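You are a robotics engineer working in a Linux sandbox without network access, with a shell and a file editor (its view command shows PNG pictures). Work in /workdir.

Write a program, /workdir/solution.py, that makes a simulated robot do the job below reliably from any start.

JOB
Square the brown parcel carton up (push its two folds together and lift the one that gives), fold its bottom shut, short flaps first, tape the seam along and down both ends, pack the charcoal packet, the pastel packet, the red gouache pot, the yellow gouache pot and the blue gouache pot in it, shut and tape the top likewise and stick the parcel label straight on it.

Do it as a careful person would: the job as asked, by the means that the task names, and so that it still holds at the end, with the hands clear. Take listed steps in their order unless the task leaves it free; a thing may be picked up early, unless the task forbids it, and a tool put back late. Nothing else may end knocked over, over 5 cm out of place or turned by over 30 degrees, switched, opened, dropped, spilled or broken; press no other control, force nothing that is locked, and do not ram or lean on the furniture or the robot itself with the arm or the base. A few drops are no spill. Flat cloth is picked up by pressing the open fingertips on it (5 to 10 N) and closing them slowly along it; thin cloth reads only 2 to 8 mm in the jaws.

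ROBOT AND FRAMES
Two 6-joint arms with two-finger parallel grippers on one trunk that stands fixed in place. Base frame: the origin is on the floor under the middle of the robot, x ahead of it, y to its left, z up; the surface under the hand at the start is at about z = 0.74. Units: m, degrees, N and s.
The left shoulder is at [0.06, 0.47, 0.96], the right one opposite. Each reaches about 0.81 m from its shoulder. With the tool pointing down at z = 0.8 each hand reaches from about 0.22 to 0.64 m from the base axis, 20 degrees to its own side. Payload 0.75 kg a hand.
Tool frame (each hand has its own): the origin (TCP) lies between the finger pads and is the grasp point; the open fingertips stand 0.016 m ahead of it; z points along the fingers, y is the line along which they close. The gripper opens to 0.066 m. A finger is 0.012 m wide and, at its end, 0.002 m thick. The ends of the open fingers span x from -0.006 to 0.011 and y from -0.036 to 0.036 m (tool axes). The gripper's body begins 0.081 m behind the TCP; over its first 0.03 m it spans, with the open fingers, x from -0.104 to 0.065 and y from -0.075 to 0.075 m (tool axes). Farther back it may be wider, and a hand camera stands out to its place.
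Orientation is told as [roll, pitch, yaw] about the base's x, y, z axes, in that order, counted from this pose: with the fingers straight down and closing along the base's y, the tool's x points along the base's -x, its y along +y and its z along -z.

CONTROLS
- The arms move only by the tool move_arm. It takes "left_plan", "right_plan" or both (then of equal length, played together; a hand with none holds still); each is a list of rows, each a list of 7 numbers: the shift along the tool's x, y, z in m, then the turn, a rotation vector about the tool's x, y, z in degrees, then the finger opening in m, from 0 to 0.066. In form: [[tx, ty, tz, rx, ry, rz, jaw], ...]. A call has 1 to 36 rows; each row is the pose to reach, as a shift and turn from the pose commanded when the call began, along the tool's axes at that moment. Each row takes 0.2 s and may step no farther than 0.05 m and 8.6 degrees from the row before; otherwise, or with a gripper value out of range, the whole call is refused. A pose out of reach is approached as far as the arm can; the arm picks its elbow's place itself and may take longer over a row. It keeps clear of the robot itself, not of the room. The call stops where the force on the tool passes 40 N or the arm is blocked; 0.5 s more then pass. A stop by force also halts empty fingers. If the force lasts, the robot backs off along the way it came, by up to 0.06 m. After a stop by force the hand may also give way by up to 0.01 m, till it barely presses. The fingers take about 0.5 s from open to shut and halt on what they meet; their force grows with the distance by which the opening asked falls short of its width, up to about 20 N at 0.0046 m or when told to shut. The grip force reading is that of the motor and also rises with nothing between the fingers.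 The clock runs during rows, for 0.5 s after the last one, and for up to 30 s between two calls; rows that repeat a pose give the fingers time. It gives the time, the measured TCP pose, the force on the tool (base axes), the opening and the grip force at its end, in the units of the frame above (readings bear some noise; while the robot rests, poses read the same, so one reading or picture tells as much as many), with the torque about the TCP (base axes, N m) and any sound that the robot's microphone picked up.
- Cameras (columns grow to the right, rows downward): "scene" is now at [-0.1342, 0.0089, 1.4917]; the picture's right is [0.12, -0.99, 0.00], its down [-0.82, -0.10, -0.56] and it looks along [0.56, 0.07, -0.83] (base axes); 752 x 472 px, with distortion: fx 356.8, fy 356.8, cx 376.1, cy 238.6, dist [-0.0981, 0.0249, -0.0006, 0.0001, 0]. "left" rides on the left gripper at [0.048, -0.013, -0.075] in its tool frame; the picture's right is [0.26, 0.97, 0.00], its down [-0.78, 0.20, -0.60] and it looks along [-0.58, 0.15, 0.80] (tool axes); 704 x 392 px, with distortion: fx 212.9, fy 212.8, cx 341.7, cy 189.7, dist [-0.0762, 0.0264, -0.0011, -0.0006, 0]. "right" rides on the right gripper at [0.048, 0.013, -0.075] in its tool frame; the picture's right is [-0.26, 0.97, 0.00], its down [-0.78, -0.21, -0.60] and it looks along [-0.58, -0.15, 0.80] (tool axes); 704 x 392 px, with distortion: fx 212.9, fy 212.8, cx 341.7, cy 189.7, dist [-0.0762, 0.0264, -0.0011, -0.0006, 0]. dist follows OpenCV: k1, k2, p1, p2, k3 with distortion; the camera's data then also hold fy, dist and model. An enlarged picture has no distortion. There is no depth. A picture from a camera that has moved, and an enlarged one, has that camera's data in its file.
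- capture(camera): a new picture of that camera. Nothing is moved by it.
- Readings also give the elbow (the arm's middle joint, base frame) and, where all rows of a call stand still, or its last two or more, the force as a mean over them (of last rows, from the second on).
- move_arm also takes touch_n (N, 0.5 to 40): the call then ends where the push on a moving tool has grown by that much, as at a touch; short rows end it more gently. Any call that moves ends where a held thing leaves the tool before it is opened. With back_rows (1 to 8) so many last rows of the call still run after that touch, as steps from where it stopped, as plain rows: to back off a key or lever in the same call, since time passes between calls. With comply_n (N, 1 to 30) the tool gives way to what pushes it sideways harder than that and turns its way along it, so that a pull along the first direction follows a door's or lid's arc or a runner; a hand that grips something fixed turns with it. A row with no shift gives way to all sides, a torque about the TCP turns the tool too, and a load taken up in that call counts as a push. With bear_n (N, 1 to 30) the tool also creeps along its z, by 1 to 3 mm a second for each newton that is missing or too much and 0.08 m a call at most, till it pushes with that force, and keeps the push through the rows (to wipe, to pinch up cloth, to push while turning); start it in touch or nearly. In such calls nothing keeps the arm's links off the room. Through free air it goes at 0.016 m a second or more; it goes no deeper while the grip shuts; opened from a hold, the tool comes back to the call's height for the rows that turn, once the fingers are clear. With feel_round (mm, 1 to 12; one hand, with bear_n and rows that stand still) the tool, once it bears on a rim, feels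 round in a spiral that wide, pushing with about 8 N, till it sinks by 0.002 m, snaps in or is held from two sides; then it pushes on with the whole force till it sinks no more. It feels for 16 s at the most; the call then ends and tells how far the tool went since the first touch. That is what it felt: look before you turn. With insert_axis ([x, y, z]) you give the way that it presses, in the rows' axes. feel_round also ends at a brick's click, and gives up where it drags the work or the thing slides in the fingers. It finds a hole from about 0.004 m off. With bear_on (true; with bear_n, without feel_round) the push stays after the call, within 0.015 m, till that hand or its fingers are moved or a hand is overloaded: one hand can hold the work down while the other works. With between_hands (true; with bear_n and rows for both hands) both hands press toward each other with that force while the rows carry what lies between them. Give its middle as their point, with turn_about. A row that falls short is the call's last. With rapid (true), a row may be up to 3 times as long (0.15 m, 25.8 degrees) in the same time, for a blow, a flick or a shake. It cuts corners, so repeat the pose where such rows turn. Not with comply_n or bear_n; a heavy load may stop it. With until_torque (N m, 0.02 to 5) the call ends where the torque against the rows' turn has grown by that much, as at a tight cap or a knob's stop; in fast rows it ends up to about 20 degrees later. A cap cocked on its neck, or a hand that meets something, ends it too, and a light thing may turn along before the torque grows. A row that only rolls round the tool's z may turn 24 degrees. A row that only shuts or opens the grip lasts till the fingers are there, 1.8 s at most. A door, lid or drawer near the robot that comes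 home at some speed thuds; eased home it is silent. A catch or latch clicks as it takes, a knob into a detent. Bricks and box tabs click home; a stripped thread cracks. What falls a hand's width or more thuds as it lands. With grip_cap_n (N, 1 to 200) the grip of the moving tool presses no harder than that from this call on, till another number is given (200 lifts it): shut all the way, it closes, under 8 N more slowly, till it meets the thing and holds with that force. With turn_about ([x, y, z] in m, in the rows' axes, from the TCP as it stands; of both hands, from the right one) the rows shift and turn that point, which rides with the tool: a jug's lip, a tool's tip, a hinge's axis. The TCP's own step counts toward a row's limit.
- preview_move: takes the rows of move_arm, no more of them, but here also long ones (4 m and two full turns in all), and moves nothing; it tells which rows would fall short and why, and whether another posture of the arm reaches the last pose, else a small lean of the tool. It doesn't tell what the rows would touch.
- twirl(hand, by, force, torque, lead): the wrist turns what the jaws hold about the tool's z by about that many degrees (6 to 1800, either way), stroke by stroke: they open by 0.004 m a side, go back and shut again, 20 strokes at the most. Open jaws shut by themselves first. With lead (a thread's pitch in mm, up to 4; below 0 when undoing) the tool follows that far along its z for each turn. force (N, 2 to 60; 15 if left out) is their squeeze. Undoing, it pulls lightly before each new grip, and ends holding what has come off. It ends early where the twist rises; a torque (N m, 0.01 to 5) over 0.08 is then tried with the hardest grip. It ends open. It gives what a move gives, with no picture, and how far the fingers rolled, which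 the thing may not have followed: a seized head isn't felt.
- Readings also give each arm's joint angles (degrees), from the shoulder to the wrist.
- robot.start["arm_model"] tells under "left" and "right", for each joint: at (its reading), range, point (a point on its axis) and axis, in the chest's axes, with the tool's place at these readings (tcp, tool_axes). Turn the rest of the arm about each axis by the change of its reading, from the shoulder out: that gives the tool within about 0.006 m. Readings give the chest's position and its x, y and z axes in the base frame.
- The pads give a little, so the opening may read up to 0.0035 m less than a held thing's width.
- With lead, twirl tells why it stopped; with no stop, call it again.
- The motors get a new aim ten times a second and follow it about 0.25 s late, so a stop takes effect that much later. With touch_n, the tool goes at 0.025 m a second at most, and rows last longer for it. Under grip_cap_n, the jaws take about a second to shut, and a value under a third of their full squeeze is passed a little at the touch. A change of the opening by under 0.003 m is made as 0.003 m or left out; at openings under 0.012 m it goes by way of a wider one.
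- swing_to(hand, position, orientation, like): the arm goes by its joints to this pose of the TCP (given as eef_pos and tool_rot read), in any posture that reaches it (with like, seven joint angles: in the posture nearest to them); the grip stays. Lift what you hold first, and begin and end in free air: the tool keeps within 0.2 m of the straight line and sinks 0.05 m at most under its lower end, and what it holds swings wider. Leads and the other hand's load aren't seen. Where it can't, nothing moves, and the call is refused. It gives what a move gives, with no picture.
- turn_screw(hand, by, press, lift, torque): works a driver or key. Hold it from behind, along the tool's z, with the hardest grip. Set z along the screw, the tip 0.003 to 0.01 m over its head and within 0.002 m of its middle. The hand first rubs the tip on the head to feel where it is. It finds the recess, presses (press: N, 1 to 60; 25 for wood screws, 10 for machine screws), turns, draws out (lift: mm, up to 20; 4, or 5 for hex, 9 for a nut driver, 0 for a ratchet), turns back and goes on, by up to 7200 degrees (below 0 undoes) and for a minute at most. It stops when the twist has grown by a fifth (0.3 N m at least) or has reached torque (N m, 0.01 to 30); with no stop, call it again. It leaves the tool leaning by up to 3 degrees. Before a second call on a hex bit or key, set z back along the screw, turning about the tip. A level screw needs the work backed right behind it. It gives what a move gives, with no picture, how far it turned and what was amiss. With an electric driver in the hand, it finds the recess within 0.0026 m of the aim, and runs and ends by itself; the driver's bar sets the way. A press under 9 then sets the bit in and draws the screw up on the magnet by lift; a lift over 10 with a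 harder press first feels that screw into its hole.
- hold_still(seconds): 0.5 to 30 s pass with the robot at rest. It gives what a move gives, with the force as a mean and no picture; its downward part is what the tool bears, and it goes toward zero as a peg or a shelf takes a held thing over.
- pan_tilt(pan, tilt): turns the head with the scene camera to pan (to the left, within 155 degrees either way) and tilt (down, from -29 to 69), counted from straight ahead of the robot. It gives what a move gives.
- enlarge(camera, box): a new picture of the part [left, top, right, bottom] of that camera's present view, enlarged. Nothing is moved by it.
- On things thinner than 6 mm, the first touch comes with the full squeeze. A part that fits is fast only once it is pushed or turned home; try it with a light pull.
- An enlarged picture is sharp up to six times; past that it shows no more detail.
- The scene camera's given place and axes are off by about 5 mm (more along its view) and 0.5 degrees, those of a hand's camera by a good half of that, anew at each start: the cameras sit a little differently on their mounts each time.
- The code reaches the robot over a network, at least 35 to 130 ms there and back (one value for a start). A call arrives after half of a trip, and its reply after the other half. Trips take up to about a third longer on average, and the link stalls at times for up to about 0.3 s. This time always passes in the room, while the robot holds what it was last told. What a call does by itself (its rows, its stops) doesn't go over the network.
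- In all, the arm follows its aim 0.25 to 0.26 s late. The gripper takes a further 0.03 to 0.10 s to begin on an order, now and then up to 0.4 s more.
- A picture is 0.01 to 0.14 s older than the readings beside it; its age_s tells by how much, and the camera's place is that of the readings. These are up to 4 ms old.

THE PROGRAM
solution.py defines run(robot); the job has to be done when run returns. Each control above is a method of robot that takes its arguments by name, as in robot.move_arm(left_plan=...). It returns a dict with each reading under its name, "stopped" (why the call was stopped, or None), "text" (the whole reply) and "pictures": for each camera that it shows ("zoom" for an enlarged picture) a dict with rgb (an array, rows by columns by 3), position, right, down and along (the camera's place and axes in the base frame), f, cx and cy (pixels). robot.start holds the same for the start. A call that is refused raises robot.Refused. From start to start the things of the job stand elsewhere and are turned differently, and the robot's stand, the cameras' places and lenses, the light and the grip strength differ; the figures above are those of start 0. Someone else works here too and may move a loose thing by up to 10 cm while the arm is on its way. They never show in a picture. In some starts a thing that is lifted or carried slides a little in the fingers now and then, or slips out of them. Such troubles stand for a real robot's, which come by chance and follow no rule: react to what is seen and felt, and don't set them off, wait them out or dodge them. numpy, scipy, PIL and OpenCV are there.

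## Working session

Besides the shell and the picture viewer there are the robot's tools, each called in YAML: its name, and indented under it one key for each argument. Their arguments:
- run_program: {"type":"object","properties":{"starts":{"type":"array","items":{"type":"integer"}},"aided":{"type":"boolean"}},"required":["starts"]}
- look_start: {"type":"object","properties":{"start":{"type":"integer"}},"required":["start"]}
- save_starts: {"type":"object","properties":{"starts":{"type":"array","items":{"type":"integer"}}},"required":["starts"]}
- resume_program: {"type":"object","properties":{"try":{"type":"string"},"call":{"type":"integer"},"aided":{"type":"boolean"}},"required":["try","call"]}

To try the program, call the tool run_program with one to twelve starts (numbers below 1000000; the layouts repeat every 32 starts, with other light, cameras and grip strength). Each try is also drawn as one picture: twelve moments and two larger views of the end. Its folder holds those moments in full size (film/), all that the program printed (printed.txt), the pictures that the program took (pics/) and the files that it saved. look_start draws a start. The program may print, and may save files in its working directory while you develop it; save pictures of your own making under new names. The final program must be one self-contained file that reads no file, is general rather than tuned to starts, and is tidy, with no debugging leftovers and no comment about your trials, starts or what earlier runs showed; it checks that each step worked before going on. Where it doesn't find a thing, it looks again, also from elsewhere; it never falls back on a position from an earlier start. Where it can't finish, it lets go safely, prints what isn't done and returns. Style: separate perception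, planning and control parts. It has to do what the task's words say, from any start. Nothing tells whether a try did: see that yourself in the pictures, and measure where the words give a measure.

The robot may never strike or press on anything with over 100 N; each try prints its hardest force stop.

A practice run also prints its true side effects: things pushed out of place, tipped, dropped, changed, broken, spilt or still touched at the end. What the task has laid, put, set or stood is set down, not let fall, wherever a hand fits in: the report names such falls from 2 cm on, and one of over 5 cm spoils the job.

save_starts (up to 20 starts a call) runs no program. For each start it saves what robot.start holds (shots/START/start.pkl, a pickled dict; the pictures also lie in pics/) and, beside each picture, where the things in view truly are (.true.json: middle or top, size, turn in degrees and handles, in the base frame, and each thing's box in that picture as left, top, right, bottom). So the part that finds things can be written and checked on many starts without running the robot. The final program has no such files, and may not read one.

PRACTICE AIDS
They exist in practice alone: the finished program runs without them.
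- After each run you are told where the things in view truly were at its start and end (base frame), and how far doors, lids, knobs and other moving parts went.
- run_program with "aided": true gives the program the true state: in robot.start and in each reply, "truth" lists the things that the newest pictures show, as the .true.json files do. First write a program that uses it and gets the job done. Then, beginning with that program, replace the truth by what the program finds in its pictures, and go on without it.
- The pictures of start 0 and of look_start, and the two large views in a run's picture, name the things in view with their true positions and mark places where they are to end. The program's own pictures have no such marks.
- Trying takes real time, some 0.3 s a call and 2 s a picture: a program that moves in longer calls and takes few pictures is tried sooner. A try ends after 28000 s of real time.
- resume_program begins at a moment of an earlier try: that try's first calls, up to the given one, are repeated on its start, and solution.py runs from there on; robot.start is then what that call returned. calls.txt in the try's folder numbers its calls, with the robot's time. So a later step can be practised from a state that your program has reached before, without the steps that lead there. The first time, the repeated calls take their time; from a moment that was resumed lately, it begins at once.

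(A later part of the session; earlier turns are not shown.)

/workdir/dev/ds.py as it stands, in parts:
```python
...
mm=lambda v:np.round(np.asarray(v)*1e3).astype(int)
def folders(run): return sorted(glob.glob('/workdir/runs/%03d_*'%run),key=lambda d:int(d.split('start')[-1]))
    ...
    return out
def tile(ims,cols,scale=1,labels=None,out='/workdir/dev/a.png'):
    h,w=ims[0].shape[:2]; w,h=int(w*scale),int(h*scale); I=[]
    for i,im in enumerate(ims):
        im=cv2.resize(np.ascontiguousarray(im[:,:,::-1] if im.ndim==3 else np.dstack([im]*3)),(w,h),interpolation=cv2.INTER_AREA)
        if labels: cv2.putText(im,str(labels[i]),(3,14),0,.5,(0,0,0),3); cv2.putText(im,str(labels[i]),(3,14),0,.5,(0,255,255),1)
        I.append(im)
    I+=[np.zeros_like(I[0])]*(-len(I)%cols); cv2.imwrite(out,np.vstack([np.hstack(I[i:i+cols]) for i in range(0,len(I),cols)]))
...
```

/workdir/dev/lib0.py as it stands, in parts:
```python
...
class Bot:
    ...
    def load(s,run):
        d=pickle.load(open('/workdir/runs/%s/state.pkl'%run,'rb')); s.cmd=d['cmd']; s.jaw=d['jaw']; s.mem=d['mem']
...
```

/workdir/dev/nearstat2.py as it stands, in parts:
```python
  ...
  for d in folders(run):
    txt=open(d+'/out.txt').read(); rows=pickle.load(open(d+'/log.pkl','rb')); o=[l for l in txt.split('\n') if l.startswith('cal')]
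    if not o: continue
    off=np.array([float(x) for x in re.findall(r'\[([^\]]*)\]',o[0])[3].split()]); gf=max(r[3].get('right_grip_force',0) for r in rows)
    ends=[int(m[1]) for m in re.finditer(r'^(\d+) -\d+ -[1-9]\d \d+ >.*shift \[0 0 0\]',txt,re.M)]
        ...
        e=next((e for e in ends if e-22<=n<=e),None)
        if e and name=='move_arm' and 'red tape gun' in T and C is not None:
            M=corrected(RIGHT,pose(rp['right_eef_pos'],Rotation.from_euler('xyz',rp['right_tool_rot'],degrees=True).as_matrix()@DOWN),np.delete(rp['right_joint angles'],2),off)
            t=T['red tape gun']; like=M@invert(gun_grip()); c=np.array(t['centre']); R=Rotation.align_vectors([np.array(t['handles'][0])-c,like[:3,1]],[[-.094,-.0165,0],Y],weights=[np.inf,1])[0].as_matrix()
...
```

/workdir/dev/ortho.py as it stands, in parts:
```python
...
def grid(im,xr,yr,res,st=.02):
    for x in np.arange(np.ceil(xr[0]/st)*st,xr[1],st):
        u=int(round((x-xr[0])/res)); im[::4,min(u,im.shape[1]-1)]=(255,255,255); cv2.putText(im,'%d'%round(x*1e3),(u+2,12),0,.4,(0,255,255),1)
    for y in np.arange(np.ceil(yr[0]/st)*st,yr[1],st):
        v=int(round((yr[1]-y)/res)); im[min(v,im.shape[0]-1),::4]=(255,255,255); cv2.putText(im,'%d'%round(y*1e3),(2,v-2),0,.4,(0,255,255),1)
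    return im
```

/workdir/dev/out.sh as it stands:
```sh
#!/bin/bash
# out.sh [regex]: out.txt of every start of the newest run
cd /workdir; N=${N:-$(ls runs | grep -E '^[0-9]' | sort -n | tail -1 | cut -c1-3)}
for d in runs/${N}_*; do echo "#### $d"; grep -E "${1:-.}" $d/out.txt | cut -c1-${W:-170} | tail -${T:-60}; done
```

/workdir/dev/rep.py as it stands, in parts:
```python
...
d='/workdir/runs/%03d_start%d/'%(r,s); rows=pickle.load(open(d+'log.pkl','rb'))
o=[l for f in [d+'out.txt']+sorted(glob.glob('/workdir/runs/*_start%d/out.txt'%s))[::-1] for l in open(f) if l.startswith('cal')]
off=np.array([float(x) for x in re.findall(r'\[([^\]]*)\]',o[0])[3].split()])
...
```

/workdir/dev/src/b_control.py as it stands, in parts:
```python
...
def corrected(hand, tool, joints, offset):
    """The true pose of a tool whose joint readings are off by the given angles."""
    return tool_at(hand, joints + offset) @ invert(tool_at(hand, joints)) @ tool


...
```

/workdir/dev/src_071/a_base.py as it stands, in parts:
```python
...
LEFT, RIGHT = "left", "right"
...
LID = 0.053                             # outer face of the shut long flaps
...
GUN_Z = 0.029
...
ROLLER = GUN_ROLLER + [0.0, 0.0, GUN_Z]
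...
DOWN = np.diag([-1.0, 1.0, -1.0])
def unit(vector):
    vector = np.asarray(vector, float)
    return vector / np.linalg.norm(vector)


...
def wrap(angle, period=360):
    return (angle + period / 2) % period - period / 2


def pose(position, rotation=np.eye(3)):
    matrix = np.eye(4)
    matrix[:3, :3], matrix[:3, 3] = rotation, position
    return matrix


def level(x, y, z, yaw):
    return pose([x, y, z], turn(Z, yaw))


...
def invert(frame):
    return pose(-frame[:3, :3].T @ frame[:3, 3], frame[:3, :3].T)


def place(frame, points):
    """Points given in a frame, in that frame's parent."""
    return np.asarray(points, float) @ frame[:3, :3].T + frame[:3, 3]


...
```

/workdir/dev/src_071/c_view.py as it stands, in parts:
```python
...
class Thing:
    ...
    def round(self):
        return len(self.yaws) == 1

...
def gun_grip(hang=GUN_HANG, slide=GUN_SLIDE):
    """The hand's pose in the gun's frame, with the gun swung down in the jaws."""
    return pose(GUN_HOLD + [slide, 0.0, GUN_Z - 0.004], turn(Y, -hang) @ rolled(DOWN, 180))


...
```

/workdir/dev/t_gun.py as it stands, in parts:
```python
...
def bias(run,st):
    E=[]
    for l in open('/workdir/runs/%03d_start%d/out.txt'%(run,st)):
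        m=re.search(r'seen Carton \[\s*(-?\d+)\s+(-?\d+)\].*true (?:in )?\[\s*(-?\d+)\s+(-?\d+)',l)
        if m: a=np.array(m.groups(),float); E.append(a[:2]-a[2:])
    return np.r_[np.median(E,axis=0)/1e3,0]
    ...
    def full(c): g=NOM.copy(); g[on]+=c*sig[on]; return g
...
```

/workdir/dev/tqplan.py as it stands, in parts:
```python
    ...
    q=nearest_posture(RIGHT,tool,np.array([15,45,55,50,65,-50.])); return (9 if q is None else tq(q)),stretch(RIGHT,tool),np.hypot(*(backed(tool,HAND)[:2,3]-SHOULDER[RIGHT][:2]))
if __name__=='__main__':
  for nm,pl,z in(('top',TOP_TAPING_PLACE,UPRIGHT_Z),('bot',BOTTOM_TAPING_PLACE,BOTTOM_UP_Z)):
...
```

resume_program:
  try: "082_start21"
  call: 216
  aided: true

```text
start 21: the program ran to its end; ended at 551 s after 58 calls; force stops 0; side effects: wj carton back bottom is still touched; wj gun is still touched; picture: runs/084_start21/film.png
truly, at the start (base frame, m): brown parcel carton middle [0.402, 0.164, 0.742], turned -83.0 degrees; charcoal packet middle [0.553, 0.415, 0.76], turned -86.0 degrees; brown parcel carton inside top [0.358, 0.159, 0.828], turned -83.0 degrees; pastel packet middle [0.468, 0.409, 0.759], turned -86.0 degrees; red gouache pot middle [0.306, 0.354, 0.774], turned -86.0 degrees; yellow gouache pot middle [0.301, 0.444, 0.774], turned -86.0 degrees; blue gouache pot middle [0.378, 0.404, 0.774], turned -86.0 degrees; brown parcel carton back bottom flap middle [0.331, -0.016, 0.752], turned to 0.0 degrees (shut 90.0, open 0.0); parcel goods board middle [0.428, 0.407, 0.744], turned -86.0 degrees; brown parcel carton back wall middle [0.424, -0.004, 0.752], turned to 178.0 degrees (shut 90.0, open 0.0); brown parcel carton front bottom flap middle [0.309, 0.153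, 0.742], turned to 0.0 degrees (shut 90.0, open 0.0); brown parcel carton left wall middle [0.398, 0.199, 0.749], turned to 2.0 degrees (shut 90.0, open 0.0); brown parcel carton left bottom flap middle [0.309, 0.188, 0.749], turned to 0.0 degrees (shut 90.0, open 0.0); brown parcel carton left top flap middle [0.487, 0.211, 0.749], turned to 0.0 degrees (shut 90.0, open 0.0); brown parcel carton back top flap middle [0.517, 0.008, 0.752], turned to 0.0 degrees (shut 90.0, open 0.0); red tape gun middle [0.378, -0.217, 0.769], turned 1.0 degrees
truly, at the end (base frame, m): brown parcel carton middle [0.304, -0.14, 0.876], turned -37.0 degrees; charcoal packet middle [0.553, 0.415, 0.76], turned -86.0 degrees; brown parcel carton inside top [0.356, -0.07, 0.921], turned -37.0 degrees; pastel packet middle [0.468, 0.409, 0.759], turned -86.0 degrees; red gouache pot middle [0.306, 0.354, 0.774], turned -86.0 degrees; yellow gouache pot middle [0.301, 0.444, 0.774], turned -86.0 degrees; blue gouache pot middle [0.378, 0.404, 0.774], turned -86.0 degrees; parcel label middle [0.481, -0.436, 0.815], turned -80.0 degrees; brown parcel carton back bottom flap middle [0.387, -0.039, 0.927], turned to 90.4 degrees (shut 90.0, open 0.0); brown parcel carton back wall middle [0.413, -0.004, 0.876], turned to 92.3 degrees (shut 90.0, open 0.0); red tape gun middle [0.167, 0.047, 1.081], turned -27.0 degrees; brown parcel carton left bottom flap middle [0.294, -0.026, 0.92], turned to 94.4 degrees (shut 90.0, open 0.0); brown parcel carton front bottom flap middle [0.33, -0.105, 0.927], turned to 90.2 degrees (shut 90.0, open 0.0); brown parcel carton right bottom flap middle [0.422, -0.118, 0.92], turned to 94.0 degrees (shut 90.0, open 0.0); brown parcel carton left wall middle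 [0.261, 0.001, 0.876], turned to 87.7 degrees (shut 90.0, open 0.0); brown parcel carton back top flap middle [0.413, -0.004, 0.783], turned to -1.2 degrees (shut 90.0, open 0.0)
truly, parts that move: brown parcel carton back bottom flap turns from 90 (shut) to 0 (open) degrees: 0 at the start, 0 to 90.4 on the way, 90.4 at the end; brown parcel carton back wall turns from 90 (shut) to 0 (open) degrees: 178 at the start, 92.3 to 178 on the way, 92.3 at the end; brown parcel carton front bottom flap turns from 90 (shut) to 0 (open) degrees: 0 at the start, 0 to 90.3 on the way, 90.2 at the end; brown parcel carton left wall turns from 90 (shut) to 0 (open) degrees: 2 at the start, 2 to 87.7 on the way, 87.7 at the end; brown parcel carton left bottom flap turns from 90 (shut) to 0 (open) degrees: 0 at the start, 0 to 94.4 on the way, 94.4 at the end; brown parcel carton left top flap turns from 90 (shut) to 0 (open) degrees: 0 at the start, 0 to 0 on the way, 0 at the end; brown parcel carton back top flap turns from 90 (shut) to 0 (open) degrees: 0 at the start, -1.4 to 0 on the way, -1.2 at the end; brown parcel carton right bottom flap turns from 90 (shut) to 0 (open) degrees: 94 at the start, 94 to 94 on the way, 94 at the end
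```

```bash
cd /workdir; T=30 dev/out.sh; cd dev; python3 rep.py 84 21 217 280
```

```text
#### runs/084_start21
restored 082_start21 near 0.0
cal 31 0 [-4  0  1] [ 0.  -0.   0.1] [ 0.9 -0.2  0.4 -2.2 -0.4  5.2] [-1.5 -0.4  0.1  3.9  0.5 -3.6]
VARIANT 216 -9 0 26
   gun 37.0 0 0.86 0.76 roller err [ 3 -6  3]
229 -109 -14 23 > -144 -38 -49 42 e -4 4 b 355 -70 -37 depth 26 rips 0 shift [0 3 0]
VARIANT 230 0 0 26
   gun 17.0 0 0.83 0.71 roller err [ -3 -27  -1]
243 -109 -14 23 > -131 16 -44 36 e -9 -2 b 355 -70 -37 depth 26 rips 0 shift [0 3 0]
VARIANT 244 0 12 26
   gun 11.0 0 0.86 0.83 roller err [  3 -14  -4]
258 -109 -15 23 > -131 2 -46 37 e -9 2 b 355 -70 -37 depth 26 rips 0 shift [0 3 0]
VARIANT 259 0 0 14
   gun 12.0 0 0.87 0.76 roller err [ -2 -35  -2]
273 -109 -14 11 > -131 7 -61 28 e -9 -1 b 356 -70 -37 depth 26 rips 0 shift [0 3 0]
217 -155 22 -3 29 | -158 23 0 30 | -172 -19 -18 38 b 355 -69 -37 
219 -137 47 -12 25 | -139 47 -14 26 | -154 -10 -39 36 b 355 -69 -37 
220 -132 47 -8 24 | -133 49 -7 25 | -146 -8 -33 34 b 355 -69 -37 
221 -126 47 -5 24 | -125 48 -3 24 | -140 -12 -31 34 b 355 -69 -37 
222 -120 47 -1 23 | -119 48 0 23 | -134 -15 -29 34 b 355 -69 -37 
223 -114 47 2 23 | -114 48 4 23 | -138 -28 -32 37 b 355 -69 -37 
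224 -108 47 6 22 | -109 48 7 22 | -141 -39 -34 39 b 355 -69 -37 
225 -102 48 10 21 | -108 50 10 22 | -142 -39 -34 39 b 355 -70 -37 
226 -98 48 12 21 | -106 50 13 22 | -141 -39 -34 40 b 355 -70 -37 
227 -98 48 12 21 | -106 50 13 22 | -143 -39 -35 41 b 355 -70 -37 
228 -96 48 22 21 | -101 51 21 22 | -144 -39 -30 42 b 355 -70 -37 
229 -95 48 -2 21 | -100 52 3 21 | -144 -38 -49 42 b 355 -70 -37 
230 -155 48 40 44 | -153 48 44 43 | -204 -47 9 63 b 355 -70 -37 
231 -161 48 6 24 | -161 48 10 25 | -189 -51 -37 43 b 355 -70 -37 
233 -166 107 20 15 | -165 107 23 16 | -159 17 -42 36 b 355 -70 -37 
234 -160 107 23 15 | -162 106 23 15 | -154 16 -41 35 b 355 -70 -37 
235 -155 108 27 14 | -156 107 27 14 | -148 16 -39 34 b 355 -70 -37 
236 -149 108 29 14 | -151 107 27 14 | -143 17 -37 34 b 355 -70 -37 
237 -143 109 30 14 | -146 108 28 14 | -137 15 -34 34 b 355 -70 -37 
238 -138 111 30 15 | -140 111 29 15 | -130 16 -31 33 b 355 -70 -37 
239 -132 112 31 16 | -140 112 26 17 | -129 16 -31 34 b 355 -70 -37 
240 -128 112 31 16 | -138 112 26 18 | -131 16 -31 35 b 355 -70 -37 
241 -128 112 31 16 | -138 112 26 18 | -130 17 -31 35 b 355 -70 -37 
242 -126 113 40 16 | -137 113 37 18 | -130 18 -21 35 b 355 -70 -37 
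243 -125 113 15 16 | -135 113 16 18 | -131 16 -44 36 b 355 -70 -37 
244 -179 113 60 44 | -180 113 61 44 | -191 14 11 58 b 355 -70 -37 
245 -183 96 57 7 | -185 97 58 7 | -171 3 -25 33 b 355 -70 -37 
247 -166 103 28 11 | -168 104 27 11 | -150 -1 -44 32 b 355 -70 -37 
248 -160 105 29 12 | -162 104 29 13 | -146 -3 -38 33 b 355 -70 -37 
249 -155 107 29 13 | -156 107 31 13 | -138 -3 -34 32 b 355 -70 -37 
250 -149 108 29 14 | -150 107 30 14 | -135 -2 -32 32 b 355 -70 -37 
251 -143 109 30 14 | -149 108 31 15 | -131 -3 -27 31 b 355 -70 -37 
252 -139 110 30 15 | -148 109 29 16 | -131 -5 -30 33 b 355 -70 -37 
253 -135 111 30 15 | -146 110 30 16 | -131 -2 -30 33 b 355 -70 -37 
254 -131 112 31 16 | -142 111 30 17 | -131 -2 -32 35 b 355 -70 -37 
255 -127 112 32 16 | -140 113 30 18 | -132 1 -32 36 b 355 -70 -37 
256 -127 112 32 16 | -140 113 31 18 | -132 1 -32 36 b 355 -70 -37 
257 -127 112 41 16 | -137 112 41 17 | -131 3 -24 36 b 355 -70 -37 
258 -125 112 17 16 | -136 112 21 17 | -131 2 -46 37 b 355 -70 -37 
259 -179 110 68 41 | -179 109 73 41 | -190 -4 10 58 b 355 -70 -37 
260 -185 108 34 5 | -187 108 38 5 | -178 3 -38 29 b 355 -70 -37 
262 -168 109 16 3 | -168 106 19 3 | -158 1 -56 27 b 355 -70 -37 
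263 -162 109 19 3 | -163 110 19 3 | -152 6 -57 27 b 355 -70 -37 
264 -156 109 22 2 | -157 109 21 2 | -146 4 -56 27 b 355 -70 -37 
265 -150 109 26 2 | -150 110 25 1 | -138 6 -51 26 b 355 -70 -37 
266 -144 109 29 1 | -145 109 29 1 | -133 6 -47 25 b 355 -70 -37 
267 -138 110 33 0 | -144 109 31 1 | -131 6 -44 25 b 355 -70 -37 
268 -134 110 35 0 | -144 109 33 0 | -132 6 -45 26 b 355 -70 -37 
269 -131 110 37 0 | -142 109 36 0 | -131 6 -44 26 b 355 -70 -37 
270 -127 110 39 -1 | -141 110 41 0 | -131 7 -44 27 b 355 -70 -37 
271 -127 109 39 -1 | -141 110 41 0 | -131 7 -44 27 b 356 -70 -37 
272 -127 109 48 -1 | -140 111 44 0 | -131 8 -41 27 b 356 -70 -37 
273 -127 109 23 -1 | -139 111 25 0 | -131 7 -61 28 b 356 -70 -37 
```

```bash
cd /workdir; ls runs/084_start21 runs/084_start21/pics runs/084_start21/film; cd dev; python3 - <<'EOF'
import pickle
rows=pickle.load(open('/workdir/runs/084_start21/log.pkl','rb'))
for n,name,kw,rp,w in rows:
    if n in (222,226,238,241,250,256,266,271): print(n,rp.get('right_wrist_force'),rp.get('right_grip_width'),rp.get('right_grip_force'),rp.get('heard'),[t for t in rp.get('truth',[]) if 'gun' in t['name']])
EOF
```

```text
runs/084_start21:
calls.txt
film
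film.png
log.pkl
out.txt
pics
printed.txt
shots.pkl
snap.pkl
solution.py

runs/084_start21/film:
00_470s.png
01_470s.png
02_497s.png
03_497s.png
04_497s.png
05_497s.png
06_524s.png
07_524s.png
08_524s.png
09_524s.png
10_551s.png
11_551s.png

runs/084_start21/pics:
257_zoom.json
257_zoom.png
271_zoom.json
271_zoom.png
286_zoom.json
286_zoom.png
302_zoom.json
302_zoom.png
222 [-5.7, 17.3, -7.6] 0.0221 19.2 None [{'name': 'red tape gun', 'centre': [0.16, 0.048, 1.019], 'size': [0.307, 0.125, 0.058], 'yaw': -41.0, 'tilt': 106, 'foot_top_z': [0.875, 1.162], 'handles': [[0.098, 0.109, 1.058]]}]
226 [-7.7, 19.5, -6.6] 0.023 19.8 None [{'name': 'red tape gun', 'centre': [0.161, 0.038, 1.023], 'size': [0.307, 0.125, 0.058], 'yaw': -50.0, 'tilt': 106, 'foot_top_z': [0.872, 1.174], 'handles': [[0.112, 0.105, 1.07]]}]
238 [-3.4, 11.8, -8.8] 0.0232 20.2 None [{'name': 'red tape gun', 'centre': [0.168, 0.044, 1.014], 'size': [0.307, 0.125, 0.058], 'yaw': -22.0, 'tilt': 113, 'foot_top_z': [0.874, 1.154], 'handles': [[0.09, 0.084, 1.051]]}]
241 [-3.9, 7.3, -9.5] 0.0237 19.8 None [{'name': 'red tape gun', 'centre': [0.173, 0.046, 1.017], 'size': [0.307, 0.125, 0.058], 'yaw': -22.0, 'tilt': 110, 'foot_top_z': [0.874, 1.16], 'handles': [[0.096, 0.085, 1.056]]}]
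250 [-5.1, 12.7, -9.8] 0.0218 19.3 None [{'name': 'red tape gun', 'centre': [0.154, 0.039, 1.012], 'size': [0.307, 0.125, 0.058], 'yaw': -27.0, 'tilt': 113, 'foot_top_z': [0.873, 1.151], 'handles': [[0.079, 0.085, 1.048]]}]
256 [-5.8, 12.7, -8.7] 0.0234 20.2 None [{'name': 'red tape gun', 'centre': [0.169, 0.041, 1.019], 'size': [0.307, 0.125, 0.058], 'yaw': -27.0, 'tilt': 108, 'foot_top_z': [0.874, 1.165], 'handles': [[0.096, 0.086, 1.061]]}]
266 [-3.1, 12.4, -11.2] 0.0239 19.5 None [{'name': 'red tape gun', 'centre': [0.15, 0.054, 0.985], 'size': [0.307, 0.125, 0.058], 'yaw': -29.0, 'tilt': 115, 'foot_top_z': [0.858, 1.111], 'handles': [[0.074, 0.104, 1.01]]}]
271 [-8.4, 14.0, -9.2] 0.0251 20.4 None [{'name': 'red tape gun', 'centre': [0.154, 0.049, 0.991], 'size': [0.307, 0.125, 0.058], 'yaw': -27.0, 'tilt': 115, 'foot_top_z': [0.86, 1.121], 'handles': [[0.077, 0.097, 1.019]]}]
```

View /workdir/runs/084_start21/film.png

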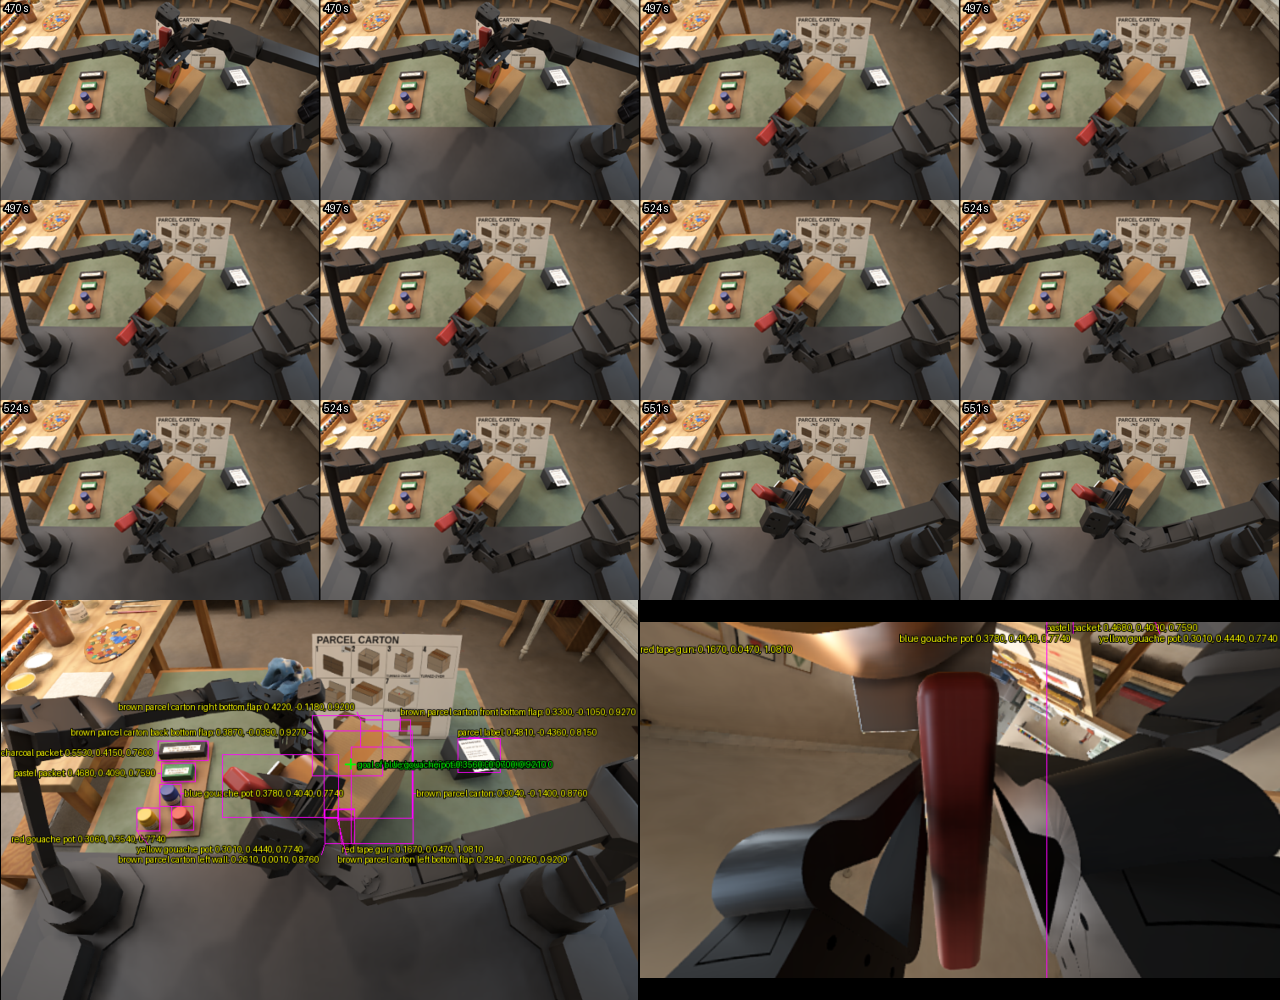

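```bash
cd /workdir/dev; cat > rep2.py <<'EOF'
"""full true gun pose per call; rep2.py run start from to"""
from ds import *
import re
def fullgun(t,like):
    c=np.array(t['centre']); h=np.array(t['handles'][0])-c; loc=np.array([-.094,-.0165,0])
    R=Rotation.align_vectors([h,like[:3,1]],[loc,Y],weights=[np.inf,1])[0].as_matrix()
    A=np.arange(-35,35.1,.25); Rs=[Rotation.from_rotvec(np.radians(a)*unit(h)).as_matrix()@R for a in A]
    e=[abs(np.degrees(np.arccos(r[2,2]))-t['tilt'])+.01*abs(a)+.3*abs(wrap(np.degrees(np.arctan2(r[1,0],r[0,0]))-t['yaw'],180))*(abs(r[2,0])<.8) for r,a in zip(Rs,A)]
    R=Rs[int(np.argmin(e))]
    return pose(c-GUN_Z*R[:,2],R),A[int(np.argmin(e))]
def records(d,s):
    rows=pickle.load(open(d+'/log.pkl','rb')); C=None
    o=[l for f in [d+'/out.txt']+sorted(glob.glob('/workdir/runs/*_start%d/out.txt'%s))[::-1] for l in open(f) if l.startswith('cal')]
    off=np.array([float(x) for x in re.findall(r'\[([^\]]*)\]',o[0])[3].split()])
    for i,(n,name,kw,rp,w) in enumerate(rows[:-1]):
        T={t['name'].replace('brown parcel ',''):t for t in rp.get('truth',[])}
        if 'carton inside' in T: t=T['carton inside']; C=level(*t['top'][:2],.876 if t['top'][2]>.88 else .793,wrap(t['yaw']+45,180)-45)
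        if name=='move_arm' and 'red tape gun' in T and C is not None and 'tilt' in T['red tape gun'] and T['red tape gun']['centre'][2]>.83 and rp['right_grip_force']>15:
            M=corrected(RIGHT,pose(rp['right_eef_pos'],Rotation.from_euler('xyz',rp['right_tool_rot'],degrees=True).as_matrix()@DOWN),np.delete(rp['right_joint angles'],2),off)
            like=M@invert(gun_grip()); G,a=fullgun(T['red tape gun'],like)
            L=invert(C)@G; W=invert(C)@rows[i+1][4][RIGHT]@invert(gun_grip()); H=invert(C)@like
            rel=Rotation.from_matrix((invert(M)@G@gun_grip())[:3,:3]).as_rotvec(degrees=True)
            yield dict(n=n,L=L,W=W,H=H,p=place(L,ROLLER)-LID*Z,lag=place(H,ROLLER)-place(W,ROLLER),rel=rel,heard=rp.get('heard') or '',gf=rp['right_grip_force'],top=C[2,3]<.85,tcp=place(invert(G),M[:3,3]),width=rp['right_grip_width'])
def ri(L): return round(np.degrees(np.arctan2(-L[2,0],L[0,0])))
def line(r):
    ax=r['L'][:3,2]
    return '%d lag %d | %d %d %d rise %d (hand %d) yaw %d roll %d | rel %d %d %d tcp %d %d %d w %.1f %s'%(r['n'],-r['lag'][0]*1e3,*mm(r['p']),ri(r['L']),ri(r['H']),round(np.degrees(np.arcsin(ax[0]))),round(np.degrees(np.arcsin(-ax[2]))),*r['rel'].round(),*mm(r['tcp']),r['width']*1e3,r['heard'])
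if __name__=='__main__':
    r,s,a,b=map(int,sys.argv[1:5])
    for rec in records('/workdir/runs/%03d_start%d'%(r,s),s):
        if a<=rec['n']<=b: print(line(rec))
EOF
python3 rep2.py 84 21 217 273 | awk 'NR%2==0'; echo; python3 rep2.py 83 21 217 237
```

```text
219 lag 2 | -154 -9 -39 rise 36 (hand 26) yaw -13 roll 16 | rel -2 17 4 tcp -56 -22 15 w 22.1 
221 lag 0 | -139 -9 -31 rise 34 (hand 24) yaw -14 roll 17 | rel -1 18 5 tcp -57 -22 15 w 22.1 
223 lag 0 | -136 -23 -31 rise 36 (hand 23) yaw -20 roll 16 | rel 0 24 7 tcp -57 -22 16 w 22.3 
225 lag 5 | -138 -31 -32 rise 39 (hand 22) yaw -25 roll 16 | rel 1 29 10 tcp -57 -22 17 w 22.7 
227 lag 7 | -139 -31 -33 rise 40 (hand 22) yaw -26 roll 16 | rel 1 29 12 tcp -57 -22 17 w 23.0 
229 lag 4 | -139 -30 -47 rise 42 (hand 21) yaw -27 roll 16 | rel 0 31 13 tcp -56 -22 17 w 23.7 
231 lag 0 | -186 -41 -35 rise 42 (hand 25) yaw -19 roll 15 | rel 1 30 13 tcp -56 -23 16 w 23.2 
234 lag 1 | -155 25 -37 rise 34 (hand 15) yaw -1 roll 26 | rel 1 30 12 tcp -55 -22 16 w 23.2 
236 lag 2 | -143 27 -33 rise 33 (hand 14) yaw 0 roll 26 | rel 2 30 13 tcp -56 -22 16 w 23.2 
238 lag 1 | -131 26 -28 rise 33 (hand 15) yaw 0 roll 23 | rel 2 30 13 tcp -56 -22 16 w 23.2 
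240 lag 10 | -132 26 -28 rise 34 (hand 18) yaw 1 roll 20 | rel 1 30 13 tcp -55 -21 16 w 23.7 
242 lag 10 | -130 28 -18 rise 35 (hand 18) yaw 0 roll 20 | rel 0 30 14 tcp -56 -22 16 w 23.8 
244 lag 0 | -191 24 13 rise 58 (hand 44) yaw -3 roll 15 | rel 0 30 14 tcp -55 -22 16 w 24.1 
247 lag 1 | -150 8 -40 rise 32 (hand 11) yaw -4 roll 28 | rel 3 35 9 tcp -57 -22 16 w 21.8 
249 lag 1 | -138 7 -30 rise 31 (hand 13) yaw -5 roll 25 | rel 4 35 9 tcp -57 -22 16 w 21.8 
251 lag 6 | -130 5 -25 rise 31 (hand 15) yaw -4 roll 21 | rel 3 35 8 tcp -58 -21 16 w 21.8 
253 lag 10 | -131 6 -28 rise 33 (hand 16) yaw -3 roll 19 | rel 1 35 10 tcp -58 -21 15 w 22.5 
255 lag 12 | -131 10 -30 rise 36 (hand 18) yaw -4 roll 18 | rel 1 35 13 tcp -58 -22 15 w 23.4 
257 lag 9 | -130 12 -21 rise 36 (hand 17) yaw -3 roll 18 | rel 0 34 14 tcp -58 -22 15 w 23.8 
259 lag 0 | -189 5 12 rise 58 (hand 41) yaw -6 roll 15 | rel 0 35 14 tcp -58 -22 15 w 23.9 
262 lag 0 | -157 10 -53 rise 27 (hand 3) yaw -4 roll 24 | rel 0 35 14 tcp -58 -22 15 w 23.9 
264 lag 1 | -146 12 -53 rise 26 (hand 2) yaw -4 roll 24 | rel 0 35 14 tcp -59 -22 15 w 23.9 
266 lag 0 | -132 15 -43 rise 24 (hand 1) yaw -3 roll 25 | rel 0 35 14 tcp -58 -22 16 w 23.9 
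268 lag 9 | -131 15 -42 rise 25 (hand 0) yaw -3 roll 25 | rel -1 35 15 tcp -59 -22 15 w 24.1 
270 lag 13 | -130 16 -40 rise 26 (hand 0) yaw -3 roll 25 | rel -1 36 16 tcp -58 -22 15 w 25.1 
272 lag 12 | -130 17 -37 rise 27 (hand 0) yaw -3 roll 25 | rel -1 36 16 tcp -58 -22 15 w 25.1 

217 lag 3 | -161 -11 -11 rise 33 (hand 30) yaw 7 roll 5 | rel -4 7 0 tcp -57 -22 12 w 21.8 
219 lag 3 | -145 -3 -34 rise 32 (hand 29) yaw 9 roll 1 | rel -4 8 1 tcp -57 -21 12 w 21.8 
220 lag 0 | -138 -1 -25 rise 31 (hand 28) yaw 9 roll 0 | rel -4 8 1 tcp -57 -21 12 w 21.8 
221 lag 1 | -134 -3 -23 rise 32 (hand 28) yaw 9 roll -1 | rel -4 8 2 tcp -57 -22 12 w 22.0 
222 lag 2 | -134 -3 -26 rise 33 (hand 27) yaw 8 roll 0 | rel -5 8 4 tcp -57 -22 11 w 22.7 
223 lag 5 | -133 -11 -25 rise 33 (hand 27) yaw 3 roll 2 | rel -2 11 7 tcp -57 -22 12 w 22.5 
224 lag 7 | -133 -12 -26 rise 34 (hand 27) yaw 2 roll 3 | rel -2 12 8 tcp -57 -21 12 w 22.7 
225 lag 7 | -132 -20 -27 rise 34 (hand 27) yaw -2 roll 4 | rel 0 15 11 tcp -57 -21 12 w 23.2 
226 lag 10 | -131 -21 -27 rise 35 (hand 26) yaw -2 roll 4 | rel -1 15 12 tcp -58 -22 12 w 23.7 
227 lag 10 | -132 -19 -29 rise 36 (hand 26) yaw -2 roll 5 | rel -1 15 14 tcp -58 -22 12 w 24.2 
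228 lag 10 | -132 -22 -31 rise 37 (hand 26) yaw -3 roll 5 | rel -2 16 15 tcp -58 -22 12 w 25.2 
229 lag 11 | -131 -22 -32 rise 38 (hand 25) yaw -4 roll 6 | rel -2 17 17 tcp -59 -22 12 w 25.8 
230 lag 12 | -132 -23 -34 rise 40 (hand 25) yaw -6 roll 7 | rel -1 17 19 tcp -58 -22 13 w 26.3 
231 lag 12 | -133 -21 -34 rise 40 (hand 25) yaw -7 roll 7 | rel -1 17 19 tcp -58 -22 12 w 26.3 
232 lag 11 | -133 -21 -27 rise 40 (hand 25) yaw -8 roll 7 | rel -1 18 19 tcp -58 -22 12 w 26.7 
233 lag 9 | -134 -23 -40 rise 40 (hand 25) yaw -9 roll 7 | rel -1 18 20 tcp -58 -21 13 w 26.7 
234 lag 9 | -134 -24 -55 rise 41 (hand 25) yaw -9 roll 7 | rel -2 18 20 tcp -58 -21 12 w 26.7 
235 lag 9 | -133 -24 -65 rise 40 (hand 25) yaw -9 roll 7 | rel -1 19 20 tcp -58 -21 13 w 26.7 
236 lag 4 | -141 -25 -54 rise 59 (hand 44) yaw -11 roll 1 | rel -1 19 20 tcp -58 -21 13 w 26.9 snap
237 lag -2 | -170 -11 26 rise 66 (hand 60) yaw -5 roll 1 | rel -1 12 8 tcp -60 -22 11 w 22.3 
```

```bash
cd /workdir/dev; cat > nearstat3.py <<'EOF'
from rep2 import *
out=[]
for run in (67,68,69,70,71,81,82,83,84):
  for d in folders(run):
    s=int(d.rstrip('/').split('start')[-1])
    try: recs=list(records(d,s))
    except Exception as e: print(d,e); continue
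    for r in recs: r['run']=(run,s)
    out+=recs
pickle.dump(out,open('/tmp/recs.pkl','wb')); print(len(out))
EOF
time python3 nearstat3.py
cat > nearstat4.py <<'EOF'
from rep2 import *
R=pickle.load(open('/tmp/recs.pkl','rb'))
def feat(r):
    ax=r['L'][:3,2]; return [r['p'][0]*1e3,r['p'][1]*1e3,r['p'][2]*1e3,ri(r['L']),np.degrees(np.arcsin(ax[0])),np.degrees(np.arcsin(-ax[2])),-r['lag'][0]*1e3]
np.set_printoptions(precision=0,suppress=True,linewidth=150)
for name,sel in (('near',lambda r:-.15<r['p'][0]<-.12 and r['p'][2]<-.002),('far',lambda r:.15>r['p'][0]>.12 and r['p'][2]<-.002),('top',lambda r:abs(r['p'][0])<.11 and r['p'][2]<.02)):
    F=np.array([feat(r) for r in R if sel(r) and 'rip' in r['heard']])
    print(name,len(F),'x across h rise yaw roll lag'); print(np.percentile(F,[0,2,10,50,90,98,100],axis=0))
EOF
python3 nearstat4.py
```

```text
7520
near 233 x across h rise yaw roll lag
[[-141.  -17.  -63.   34.  -14.   -2.    0.]
 [-140.  -13.  -59.   35.  -11.   -1.    4.]
 [-139.   -9.  -53.   36.   -8.    0.    7.]
 [-138.   -3.  -29.   38.   -3.    3.   10.]
 [-135.    4.  -18.   40.    0.    8.   12.]
 [-132.    8.  -14.   51.    2.   11.   14.]
 [-131.   11.   -7.   91.    3.   14.   15.]]
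far 337 x across h rise yaw roll lag
[[132. -17. -68. 113.  -3.  -1. -20.]
 [132. -12. -58. 115.  -1.  -0. -17.]
 [133.  -7. -48. 117.   0.   0. -16.]
 [135.  -1. -30. 118.   3.   3. -15.]
 [137.   6. -11. 120.   9.   8. -10.]
 [141.  13.  -7. 121.  11.  13.  -8.]
 [142.  22.  -2. 122.  13.  14.  -4.]]
top 667 x across h rise yaw roll lag
[[-108.  -47.    9.   82.  -34.   -5.   -7.]
 [ -76.  -24.    9.   83.  -25.   -3.   -5.]
 [ -68.  -10.   10.   85.   -8.   -2.   -3.]
 [  41.    0.   10.   96.    1.   -0.    0.]
 [  99.   13.   11.  102.    8.    1.    3.]
 [ 106.   29.   12.  106.   21.    1.    5.]
 [ 110.   44.   13.  125.   35.    2.   11.]]
real	0m37.950s
user	0m36.672s
sys	0m0.173s
```

```bash
cd /workdir/dev; cat > nearstat5.py <<'EOF'
from rep2 import *
import matplotlib; matplotlib.use('Agg'); import matplotlib.pyplot as plt
R=pickle.load(open('/tmp/recs.pkl','rb'))
def feat(r):
    ax=r['L'][:3,2]; return [r['p'][0]*1e3,r['p'][1]*1e3,r['p'][2]*1e3,ri(r['L'])+np.random.rand()-.5,np.degrees(np.arcsin(ax[0])),np.degrees(np.arcsin(-ax[2])),-r['lag'][0]*1e3,r['gf'],'rip' in r['heard'],r['run'][1]]
F=np.array([feat(r) for r in R if -.155<r['p'][0]<-.12 and r['p'][2]<-.008 and -r['lag'][0]>.005],float)
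fig,A=plt.subplots(1,3,figsize=(16,6)); rip=F[:,8]>0; edge=F[:,0]+25*np.abs(np.sin(np.radians(F[:,4])))
for a,(u,v,t) in zip(A,((F[:,3],edge,'rise / edge x'),(F[:,1],F[:,6],'across / lag'),(F[:,3],F[:,1],'rise / across'))):
    a.scatter(u[~rip],v[~rip],c=np.where(F[~rip,7]>25,'b','c'),s=8); a.scatter(u[rip],v[rip],c=np.where(F[rip,7]>25,'r','orange'),s=14); a.set_title(t); a.grid()
A[0].set_xlim(20,65); A[2].set_xlim(20,65)
plt.tight_layout(); plt.savefig('/workdir/dev/a.png',dpi=80)
EOF
python3 nearstat5.py || echo nompl
```

```text
nomplTraceback (most recent call last):
  File "/workdir/dev/nearstat5.py", line 2, in <module>
    import matplotlib; matplotlib.use('Agg'); import matplotlib.pyplot as plt
    ^^^^^^^^^^^^^^^^^
ModuleNotFoundError: No module named 'matplotlib'
```

```bash
cd /workdir/dev; cat > nearstat5.py <<'EOF'
from rep2 import *
R=pickle.load(open('/tmp/recs.pkl','rb'))
def feat(r):
    ax=r['L'][:3,2]; return [r['p'][0]*1e3,r['p'][1]*1e3,r['p'][2]*1e3,ri(r['L'])+np.random.rand()-.5,np.degrees(np.arcsin(ax[0])),np.degrees(np.arcsin(-ax[2])),-r['lag'][0]*1e3,r['gf'],'rip' in r['heard'],r['run'][1]]
F=np.array([feat(r) for r in R if -.155<r['p'][0]<-.12 and r['p'][2]<-.008 and -r['lag'][0]>.005],float)
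rip=F[:,8]>0; edge=F[:,0]+25*np.abs(np.sin(np.radians(F[:,4])))
ims=[]
for u,v,t,(x0,x1,dx),(y0,y1,dy) in ((F[:,3],edge,'rise / edge x',(20,60,5),(-150,-120,5)),(F[:,1],F[:,6],'across / lag',(-50,30,10),(4,18,2)),(F[:,3],F[:,1],'rise / across',(20,60,5),(-50,30,10))):
    im=np.full((500,500,3),255,np.uint8); px=lambda a,b:(int(30+460*(a-x0)/(x1-x0)),int(470-460*(b-y0)/(y1-y0)))
    for a in range(x0,x1+1,dx): cv2.line(im,px(a,y0),px(a,y1),(220,)*3); cv2.putText(im,str(a),(px(a,y0)[0]-10,490),0,.4,(0,0,0))
    for b in range(y0,y1+1,dy): cv2.line(im,px(x0,b),px(x1,b),(220,)*3); cv2.putText(im,str(b),(0,px(x0,b)[1]),0,.35,(0,0,0))
    for k in np.argsort(rip): cv2.circle(im,px(u[k],v[k]),2,((0,0,255) if F[k,7]>25 else (0,160,255)) if rip[k] else ((255,0,0) if F[k,7]>25 else (200,200,0)),-1)
    cv2.putText(im,t,(200,20),0,.6,(0,0,0)); ims.append(im)
cv2.imwrite('a.png',np.hstack(ims))
EOF
python3 nearstat5.py
```

```text
(no output)
```

View /workdir/dev/a.png

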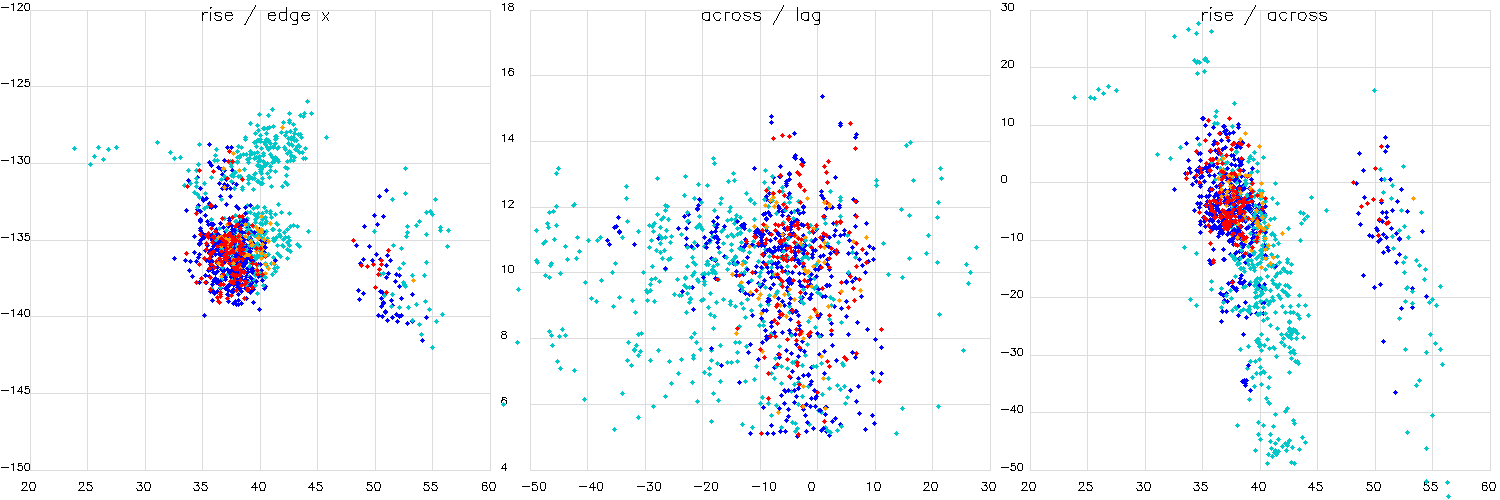

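```bash
cd /workdir/dev; python3 - <<'EOF'
from rep2 import *
R=pickle.load(open('/tmp/recs.pkl','rb'))
S=[r for r in R if r['run']==(81,21) and -.175<r['p'][0]<-.12 and r['p'][2]<0.0]
def hand(r):
    ax=r['H'][:3,2]; return ' H yaw %d roll %d y %d'%(round(np.degrees(np.arcsin(ax[0]))),round(np.degrees(np.arcsin(-ax[2]))),place(r['H'],ROLLER)[1]*1e3)
for r in S[:32]: print(line(r),hand(r))
T=[r for r in S if r['top']]
print()
for r in T[:16]: print(line(r),hand(r))
EOF
```

```text
218 lag 1 | -160 -11 -14 rise 41 (hand 37) yaw 0 roll 8 | rel -3 7 0 tcp -57 -21 13 w 21.8   H yaw 3 roll 14 y 17
220 lag 2 | -142 -4 -28 rise 41 (hand 38) yaw 1 roll 4 | rel -3 7 0 tcp -58 -21 13 w 21.8   H yaw 5 roll 10 y 28
221 lag -1 | -133 -8 -24 rise 39 (hand 36) yaw 1 roll 3 | rel -3 7 1 tcp -57 -21 13 w 21.8   H yaw 6 roll 9 y 24
222 lag 0 | -133 -8 -24 rise 40 (hand 35) yaw 0 roll 4 | rel -3 8 2 tcp -57 -22 12 w 22.0   H yaw 5 roll 9 y 24
223 lag 1 | -131 -7 -23 rise 40 (hand 34) yaw -2 roll 5 | rel -3 8 4 tcp -57 -21 13 w 22.4   H yaw 5 roll 9 y 25
224 lag 3 | -134 -10 -30 rise 41 (hand 33) yaw -3 roll 5 | rel -4 9 6 tcp -58 -22 13 w 23.0   H yaw 6 roll 9 y 25
225 lag 4 | -133 -16 -33 rise 41 (hand 32) yaw -7 roll 6 | rel -3 12 9 tcp -58 -22 13 w 23.4   H yaw 6 roll 9 y 25
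226 lag 6 | -134 -19 -36 rise 41 (hand 31) yaw -8 roll 6 | rel -3 13 11 tcp -58 -22 13 w 23.7   H yaw 6 roll 9 y 24
227 lag 8 | -134 -18 -35 rise 42 (hand 30) yaw -9 roll 7 | rel -3 13 12 tcp -58 -21 13 w 24.1   H yaw 6 roll 9 y 25
228 lag 10 | -135 -18 -37 rise 42 (hand 30) yaw -11 roll 8 | rel -2 14 14 tcp -58 -21 14 w 24.6   H yaw 6 roll 9 y 25
229 lag 10 | -135 -22 -38 rise 43 (hand 29) yaw -13 roll 8 | rel -2 16 15 tcp -58 -21 14 w 25.3   H yaw 6 roll 9 y 26
230 lag 12 | -135 -23 -39 rise 43 (hand 28) yaw -14 roll 8 | rel -2 17 17 tcp -58 -22 14 w 25.8   H yaw 6 roll 9 y 27
231 lag 12 | -136 -21 -40 rise 44 (hand 28) yaw -15 roll 9 | rel -1 17 18 tcp -58 -22 14 w 25.8   H yaw 6 roll 9 y 27
232 lag 10 | -135 -26 -31 rise 43 (hand 28) yaw -16 roll 8 | rel -1 19 18 tcp -58 -22 13 w 26.2   H yaw 6 roll 8 y 28
233 lag 10 | -137 -27 -43 rise 44 (hand 27) yaw -16 roll 8 | rel -2 19 19 tcp -59 -22 14 w 26.5 snap  H yaw 7 roll 8 y 27
234 lag 11 | -134 -29 -58 rise 43 (hand 27) yaw -17 roll 8 | rel -1 19 18 tcp -59 -22 13 w 26.5   H yaw 7 roll 8 y 26
235 lag 11 | -135 -29 -70 rise 43 (hand 27) yaw -17 roll 8 | rel -1 19 19 tcp -59 -22 14 w 26.5   H yaw 6 roll 8 y 26
236 lag 9 | -142 -29 -58 rise 56 (hand 41) yaw -17 roll 0 | rel -1 19 20 tcp -58 -22 14 w 26.6   H yaw 6 roll 5 y 27
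268 lag 2 | -169 -14 -18 rise 42 (hand 38) yaw 2 roll 6 | rel -6 7 -1 tcp -67 -21 8 w 20.9   H yaw 4 roll 14 y 23
270 lag 2 | -154 0 -35 rise 43 (hand 38) yaw 4 roll 3 | rel -6 7 0 tcp -66 -21 8 w 20.9   H yaw 7 roll 11 y 37
271 lag -1 | -142 -4 -31 rise 41 (hand 36) yaw 5 roll 1 | rel -7 7 -1 tcp -67 -20 8 w 20.9   H yaw 8 roll 9 y 33
272 lag -1 | -137 -4 -28 rise 40 (hand 35) yaw 5 roll 1 | rel -7 7 -1 tcp -67 -21 8 w 20.9   H yaw 8 roll 9 y 32
273 lag 0 | -133 -6 -27 rise 38 (hand 33) yaw 5 roll 1 | rel -7 7 0 tcp -67 -20 7 w 21.0   H yaw 8 roll 9 y 32
274 lag 2 | -132 -5 -26 rise 38 (hand 33) yaw 3 roll 3 | rel -5 8 2 tcp -67 -21 7 w 21.0   H yaw 8 roll 9 y 33
275 lag 4 | -134 -26 -29 rise 39 (hand 32) yaw -11 roll 7 | rel 2 17 11 tcp -68 -22 9 w 20.9   H yaw 8 roll 9 y 34
276 lag 6 | -134 -27 -32 rise 39 (hand 31) yaw -11 roll 7 | rel 2 17 11 tcp -68 -22 9 w 21.1   H yaw 8 roll 9 y 34
277 lag 7 | -135 -28 -35 rise 40 (hand 30) yaw -11 roll 7 | rel 1 17 12 tcp -68 -22 8 w 21.8   H yaw 9 roll 9 y 34
278 lag 9 | -136 -28 -35 rise 40 (hand 30) yaw -12 roll 7 | rel 1 18 13 tcp -68 -22 9 w 22.3   H yaw 8 roll 9 y 35
279 lag 11 | -135 -28 -36 rise 40 (hand 29) yaw -13 roll 8 | rel 1 18 14 tcp -69 -22 9 w 22.8   H yaw 9 roll 9 y 35
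280 lag 11 | -133 -28 -37 rise 40 (hand 28) yaw -13 roll 8 | rel 0 19 15 tcp -69 -22 8 w 23.7   H yaw 9 roll 9 y 36
281 lag 11 | -134 -28 -37 rise 40 (hand 28) yaw -14 roll 8 | rel 1 19 15 tcp -69 -22 9 w 23.7   H yaw 9 roll 9 y 36
282 lag 9 | -134 -29 -31 rise 41 (hand 28) yaw -15 roll 8 | rel 0 20 16 tcp -70 -22 9 w 23.9   H yaw 9 roll 9 y 36

909 lag 1 | -173 -16 -18 rise 43 (hand 36) yaw -1 roll 14 | rel -5 9 1 tcp -59 -21 9 w 20.9   H yaw 4 roll 22 y 21
911 lag 1 | -155 -5 -34 rise 43 (hand 37) yaw 3 roll 9 | rel -6 8 1 tcp -58 -20 9 w 20.9   H yaw 7 roll 17 y 32
912 lag 0 | -147 -9 -29 rise 41 (hand 35) yaw 3 roll 8 | rel -6 9 1 tcp -59 -20 8 w 20.9   H yaw 7 roll 16 y 31
913 lag 0 | -141 -5 -23 rise 39 (hand 33) yaw 3 roll 9 | rel -6 8 1 tcp -58 -20 9 w 20.9   H yaw 8 roll 16 y 33
914 lag 0 | -135 -5 -21 rise 38 (hand 32) yaw 3 roll 9 | rel -6 9 1 tcp -59 -20 9 w 20.9   H yaw 8 roll 16 y 33
915 lag 2 | -133 -4 -19 rise 38 (hand 31) yaw 2 roll 10 | rel -6 8 2 tcp -58 -20 9 w 21.0   H yaw 8 roll 17 y 34
916 lag 3 | -136 -32 -26 rise 39 (hand 30) yaw -13 roll 13 | rel 2 19 10 tcp -59 -22 8 w 20.9   H yaw 8 roll 17 y 33
917 lag 6 | -135 -34 -27 rise 39 (hand 29) yaw -14 roll 13 | rel 2 20 10 tcp -59 -21 8 w 21.1   H yaw 8 roll 17 y 33
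918 lag 7 | -136 -33 -28 rise 40 (hand 28) yaw -15 roll 14 | rel 2 21 12 tcp -60 -22 8 w 21.6   H yaw 8 roll 17 y 34
919 lag 11 | -136 -33 -28 rise 40 (hand 28) yaw -15 roll 14 | rel 2 21 12 tcp -60 -22 8 w 21.6   H yaw 8 roll 17 y 35
920 lag 12 | -135 -33 -28 rise 40 (hand 27) yaw -15 roll 14 | rel 1 21 13 tcp -60 -22 9 w 22.3   H yaw 8 roll 17 y 34
921 lag 12 | -135 -33 -29 rise 40 (hand 27) yaw -15 roll 14 | rel 1 21 13 tcp -60 -21 8 w 22.4   H yaw 8 roll 17 y 34
922 lag 10 | -136 -36 -23 rise 41 (hand 27) yaw -17 roll 14 | rel 1 22 14 tcp -60 -22 9 w 23.0   H yaw 8 roll 17 y 33
923 lag 9 | -135 -38 -35 rise 41 (hand 27) yaw -16 roll 13 | rel 0 22 13 tcp -60 -21 9 w 23.1   H yaw 8 roll 17 y 32
924 lag 9 | -136 -38 -50 rise 41 (hand 26) yaw -17 roll 13 | rel 0 23 14 tcp -60 -21 9 w 23.5   H yaw 8 roll 17 y 33
925 lag 10 | -136 -38 -63 rise 41 (hand 26) yaw -17 roll 13 | rel 0 23 14 tcp -60 -21 8 w 23.7   H yaw 8 roll 17 y 33
```

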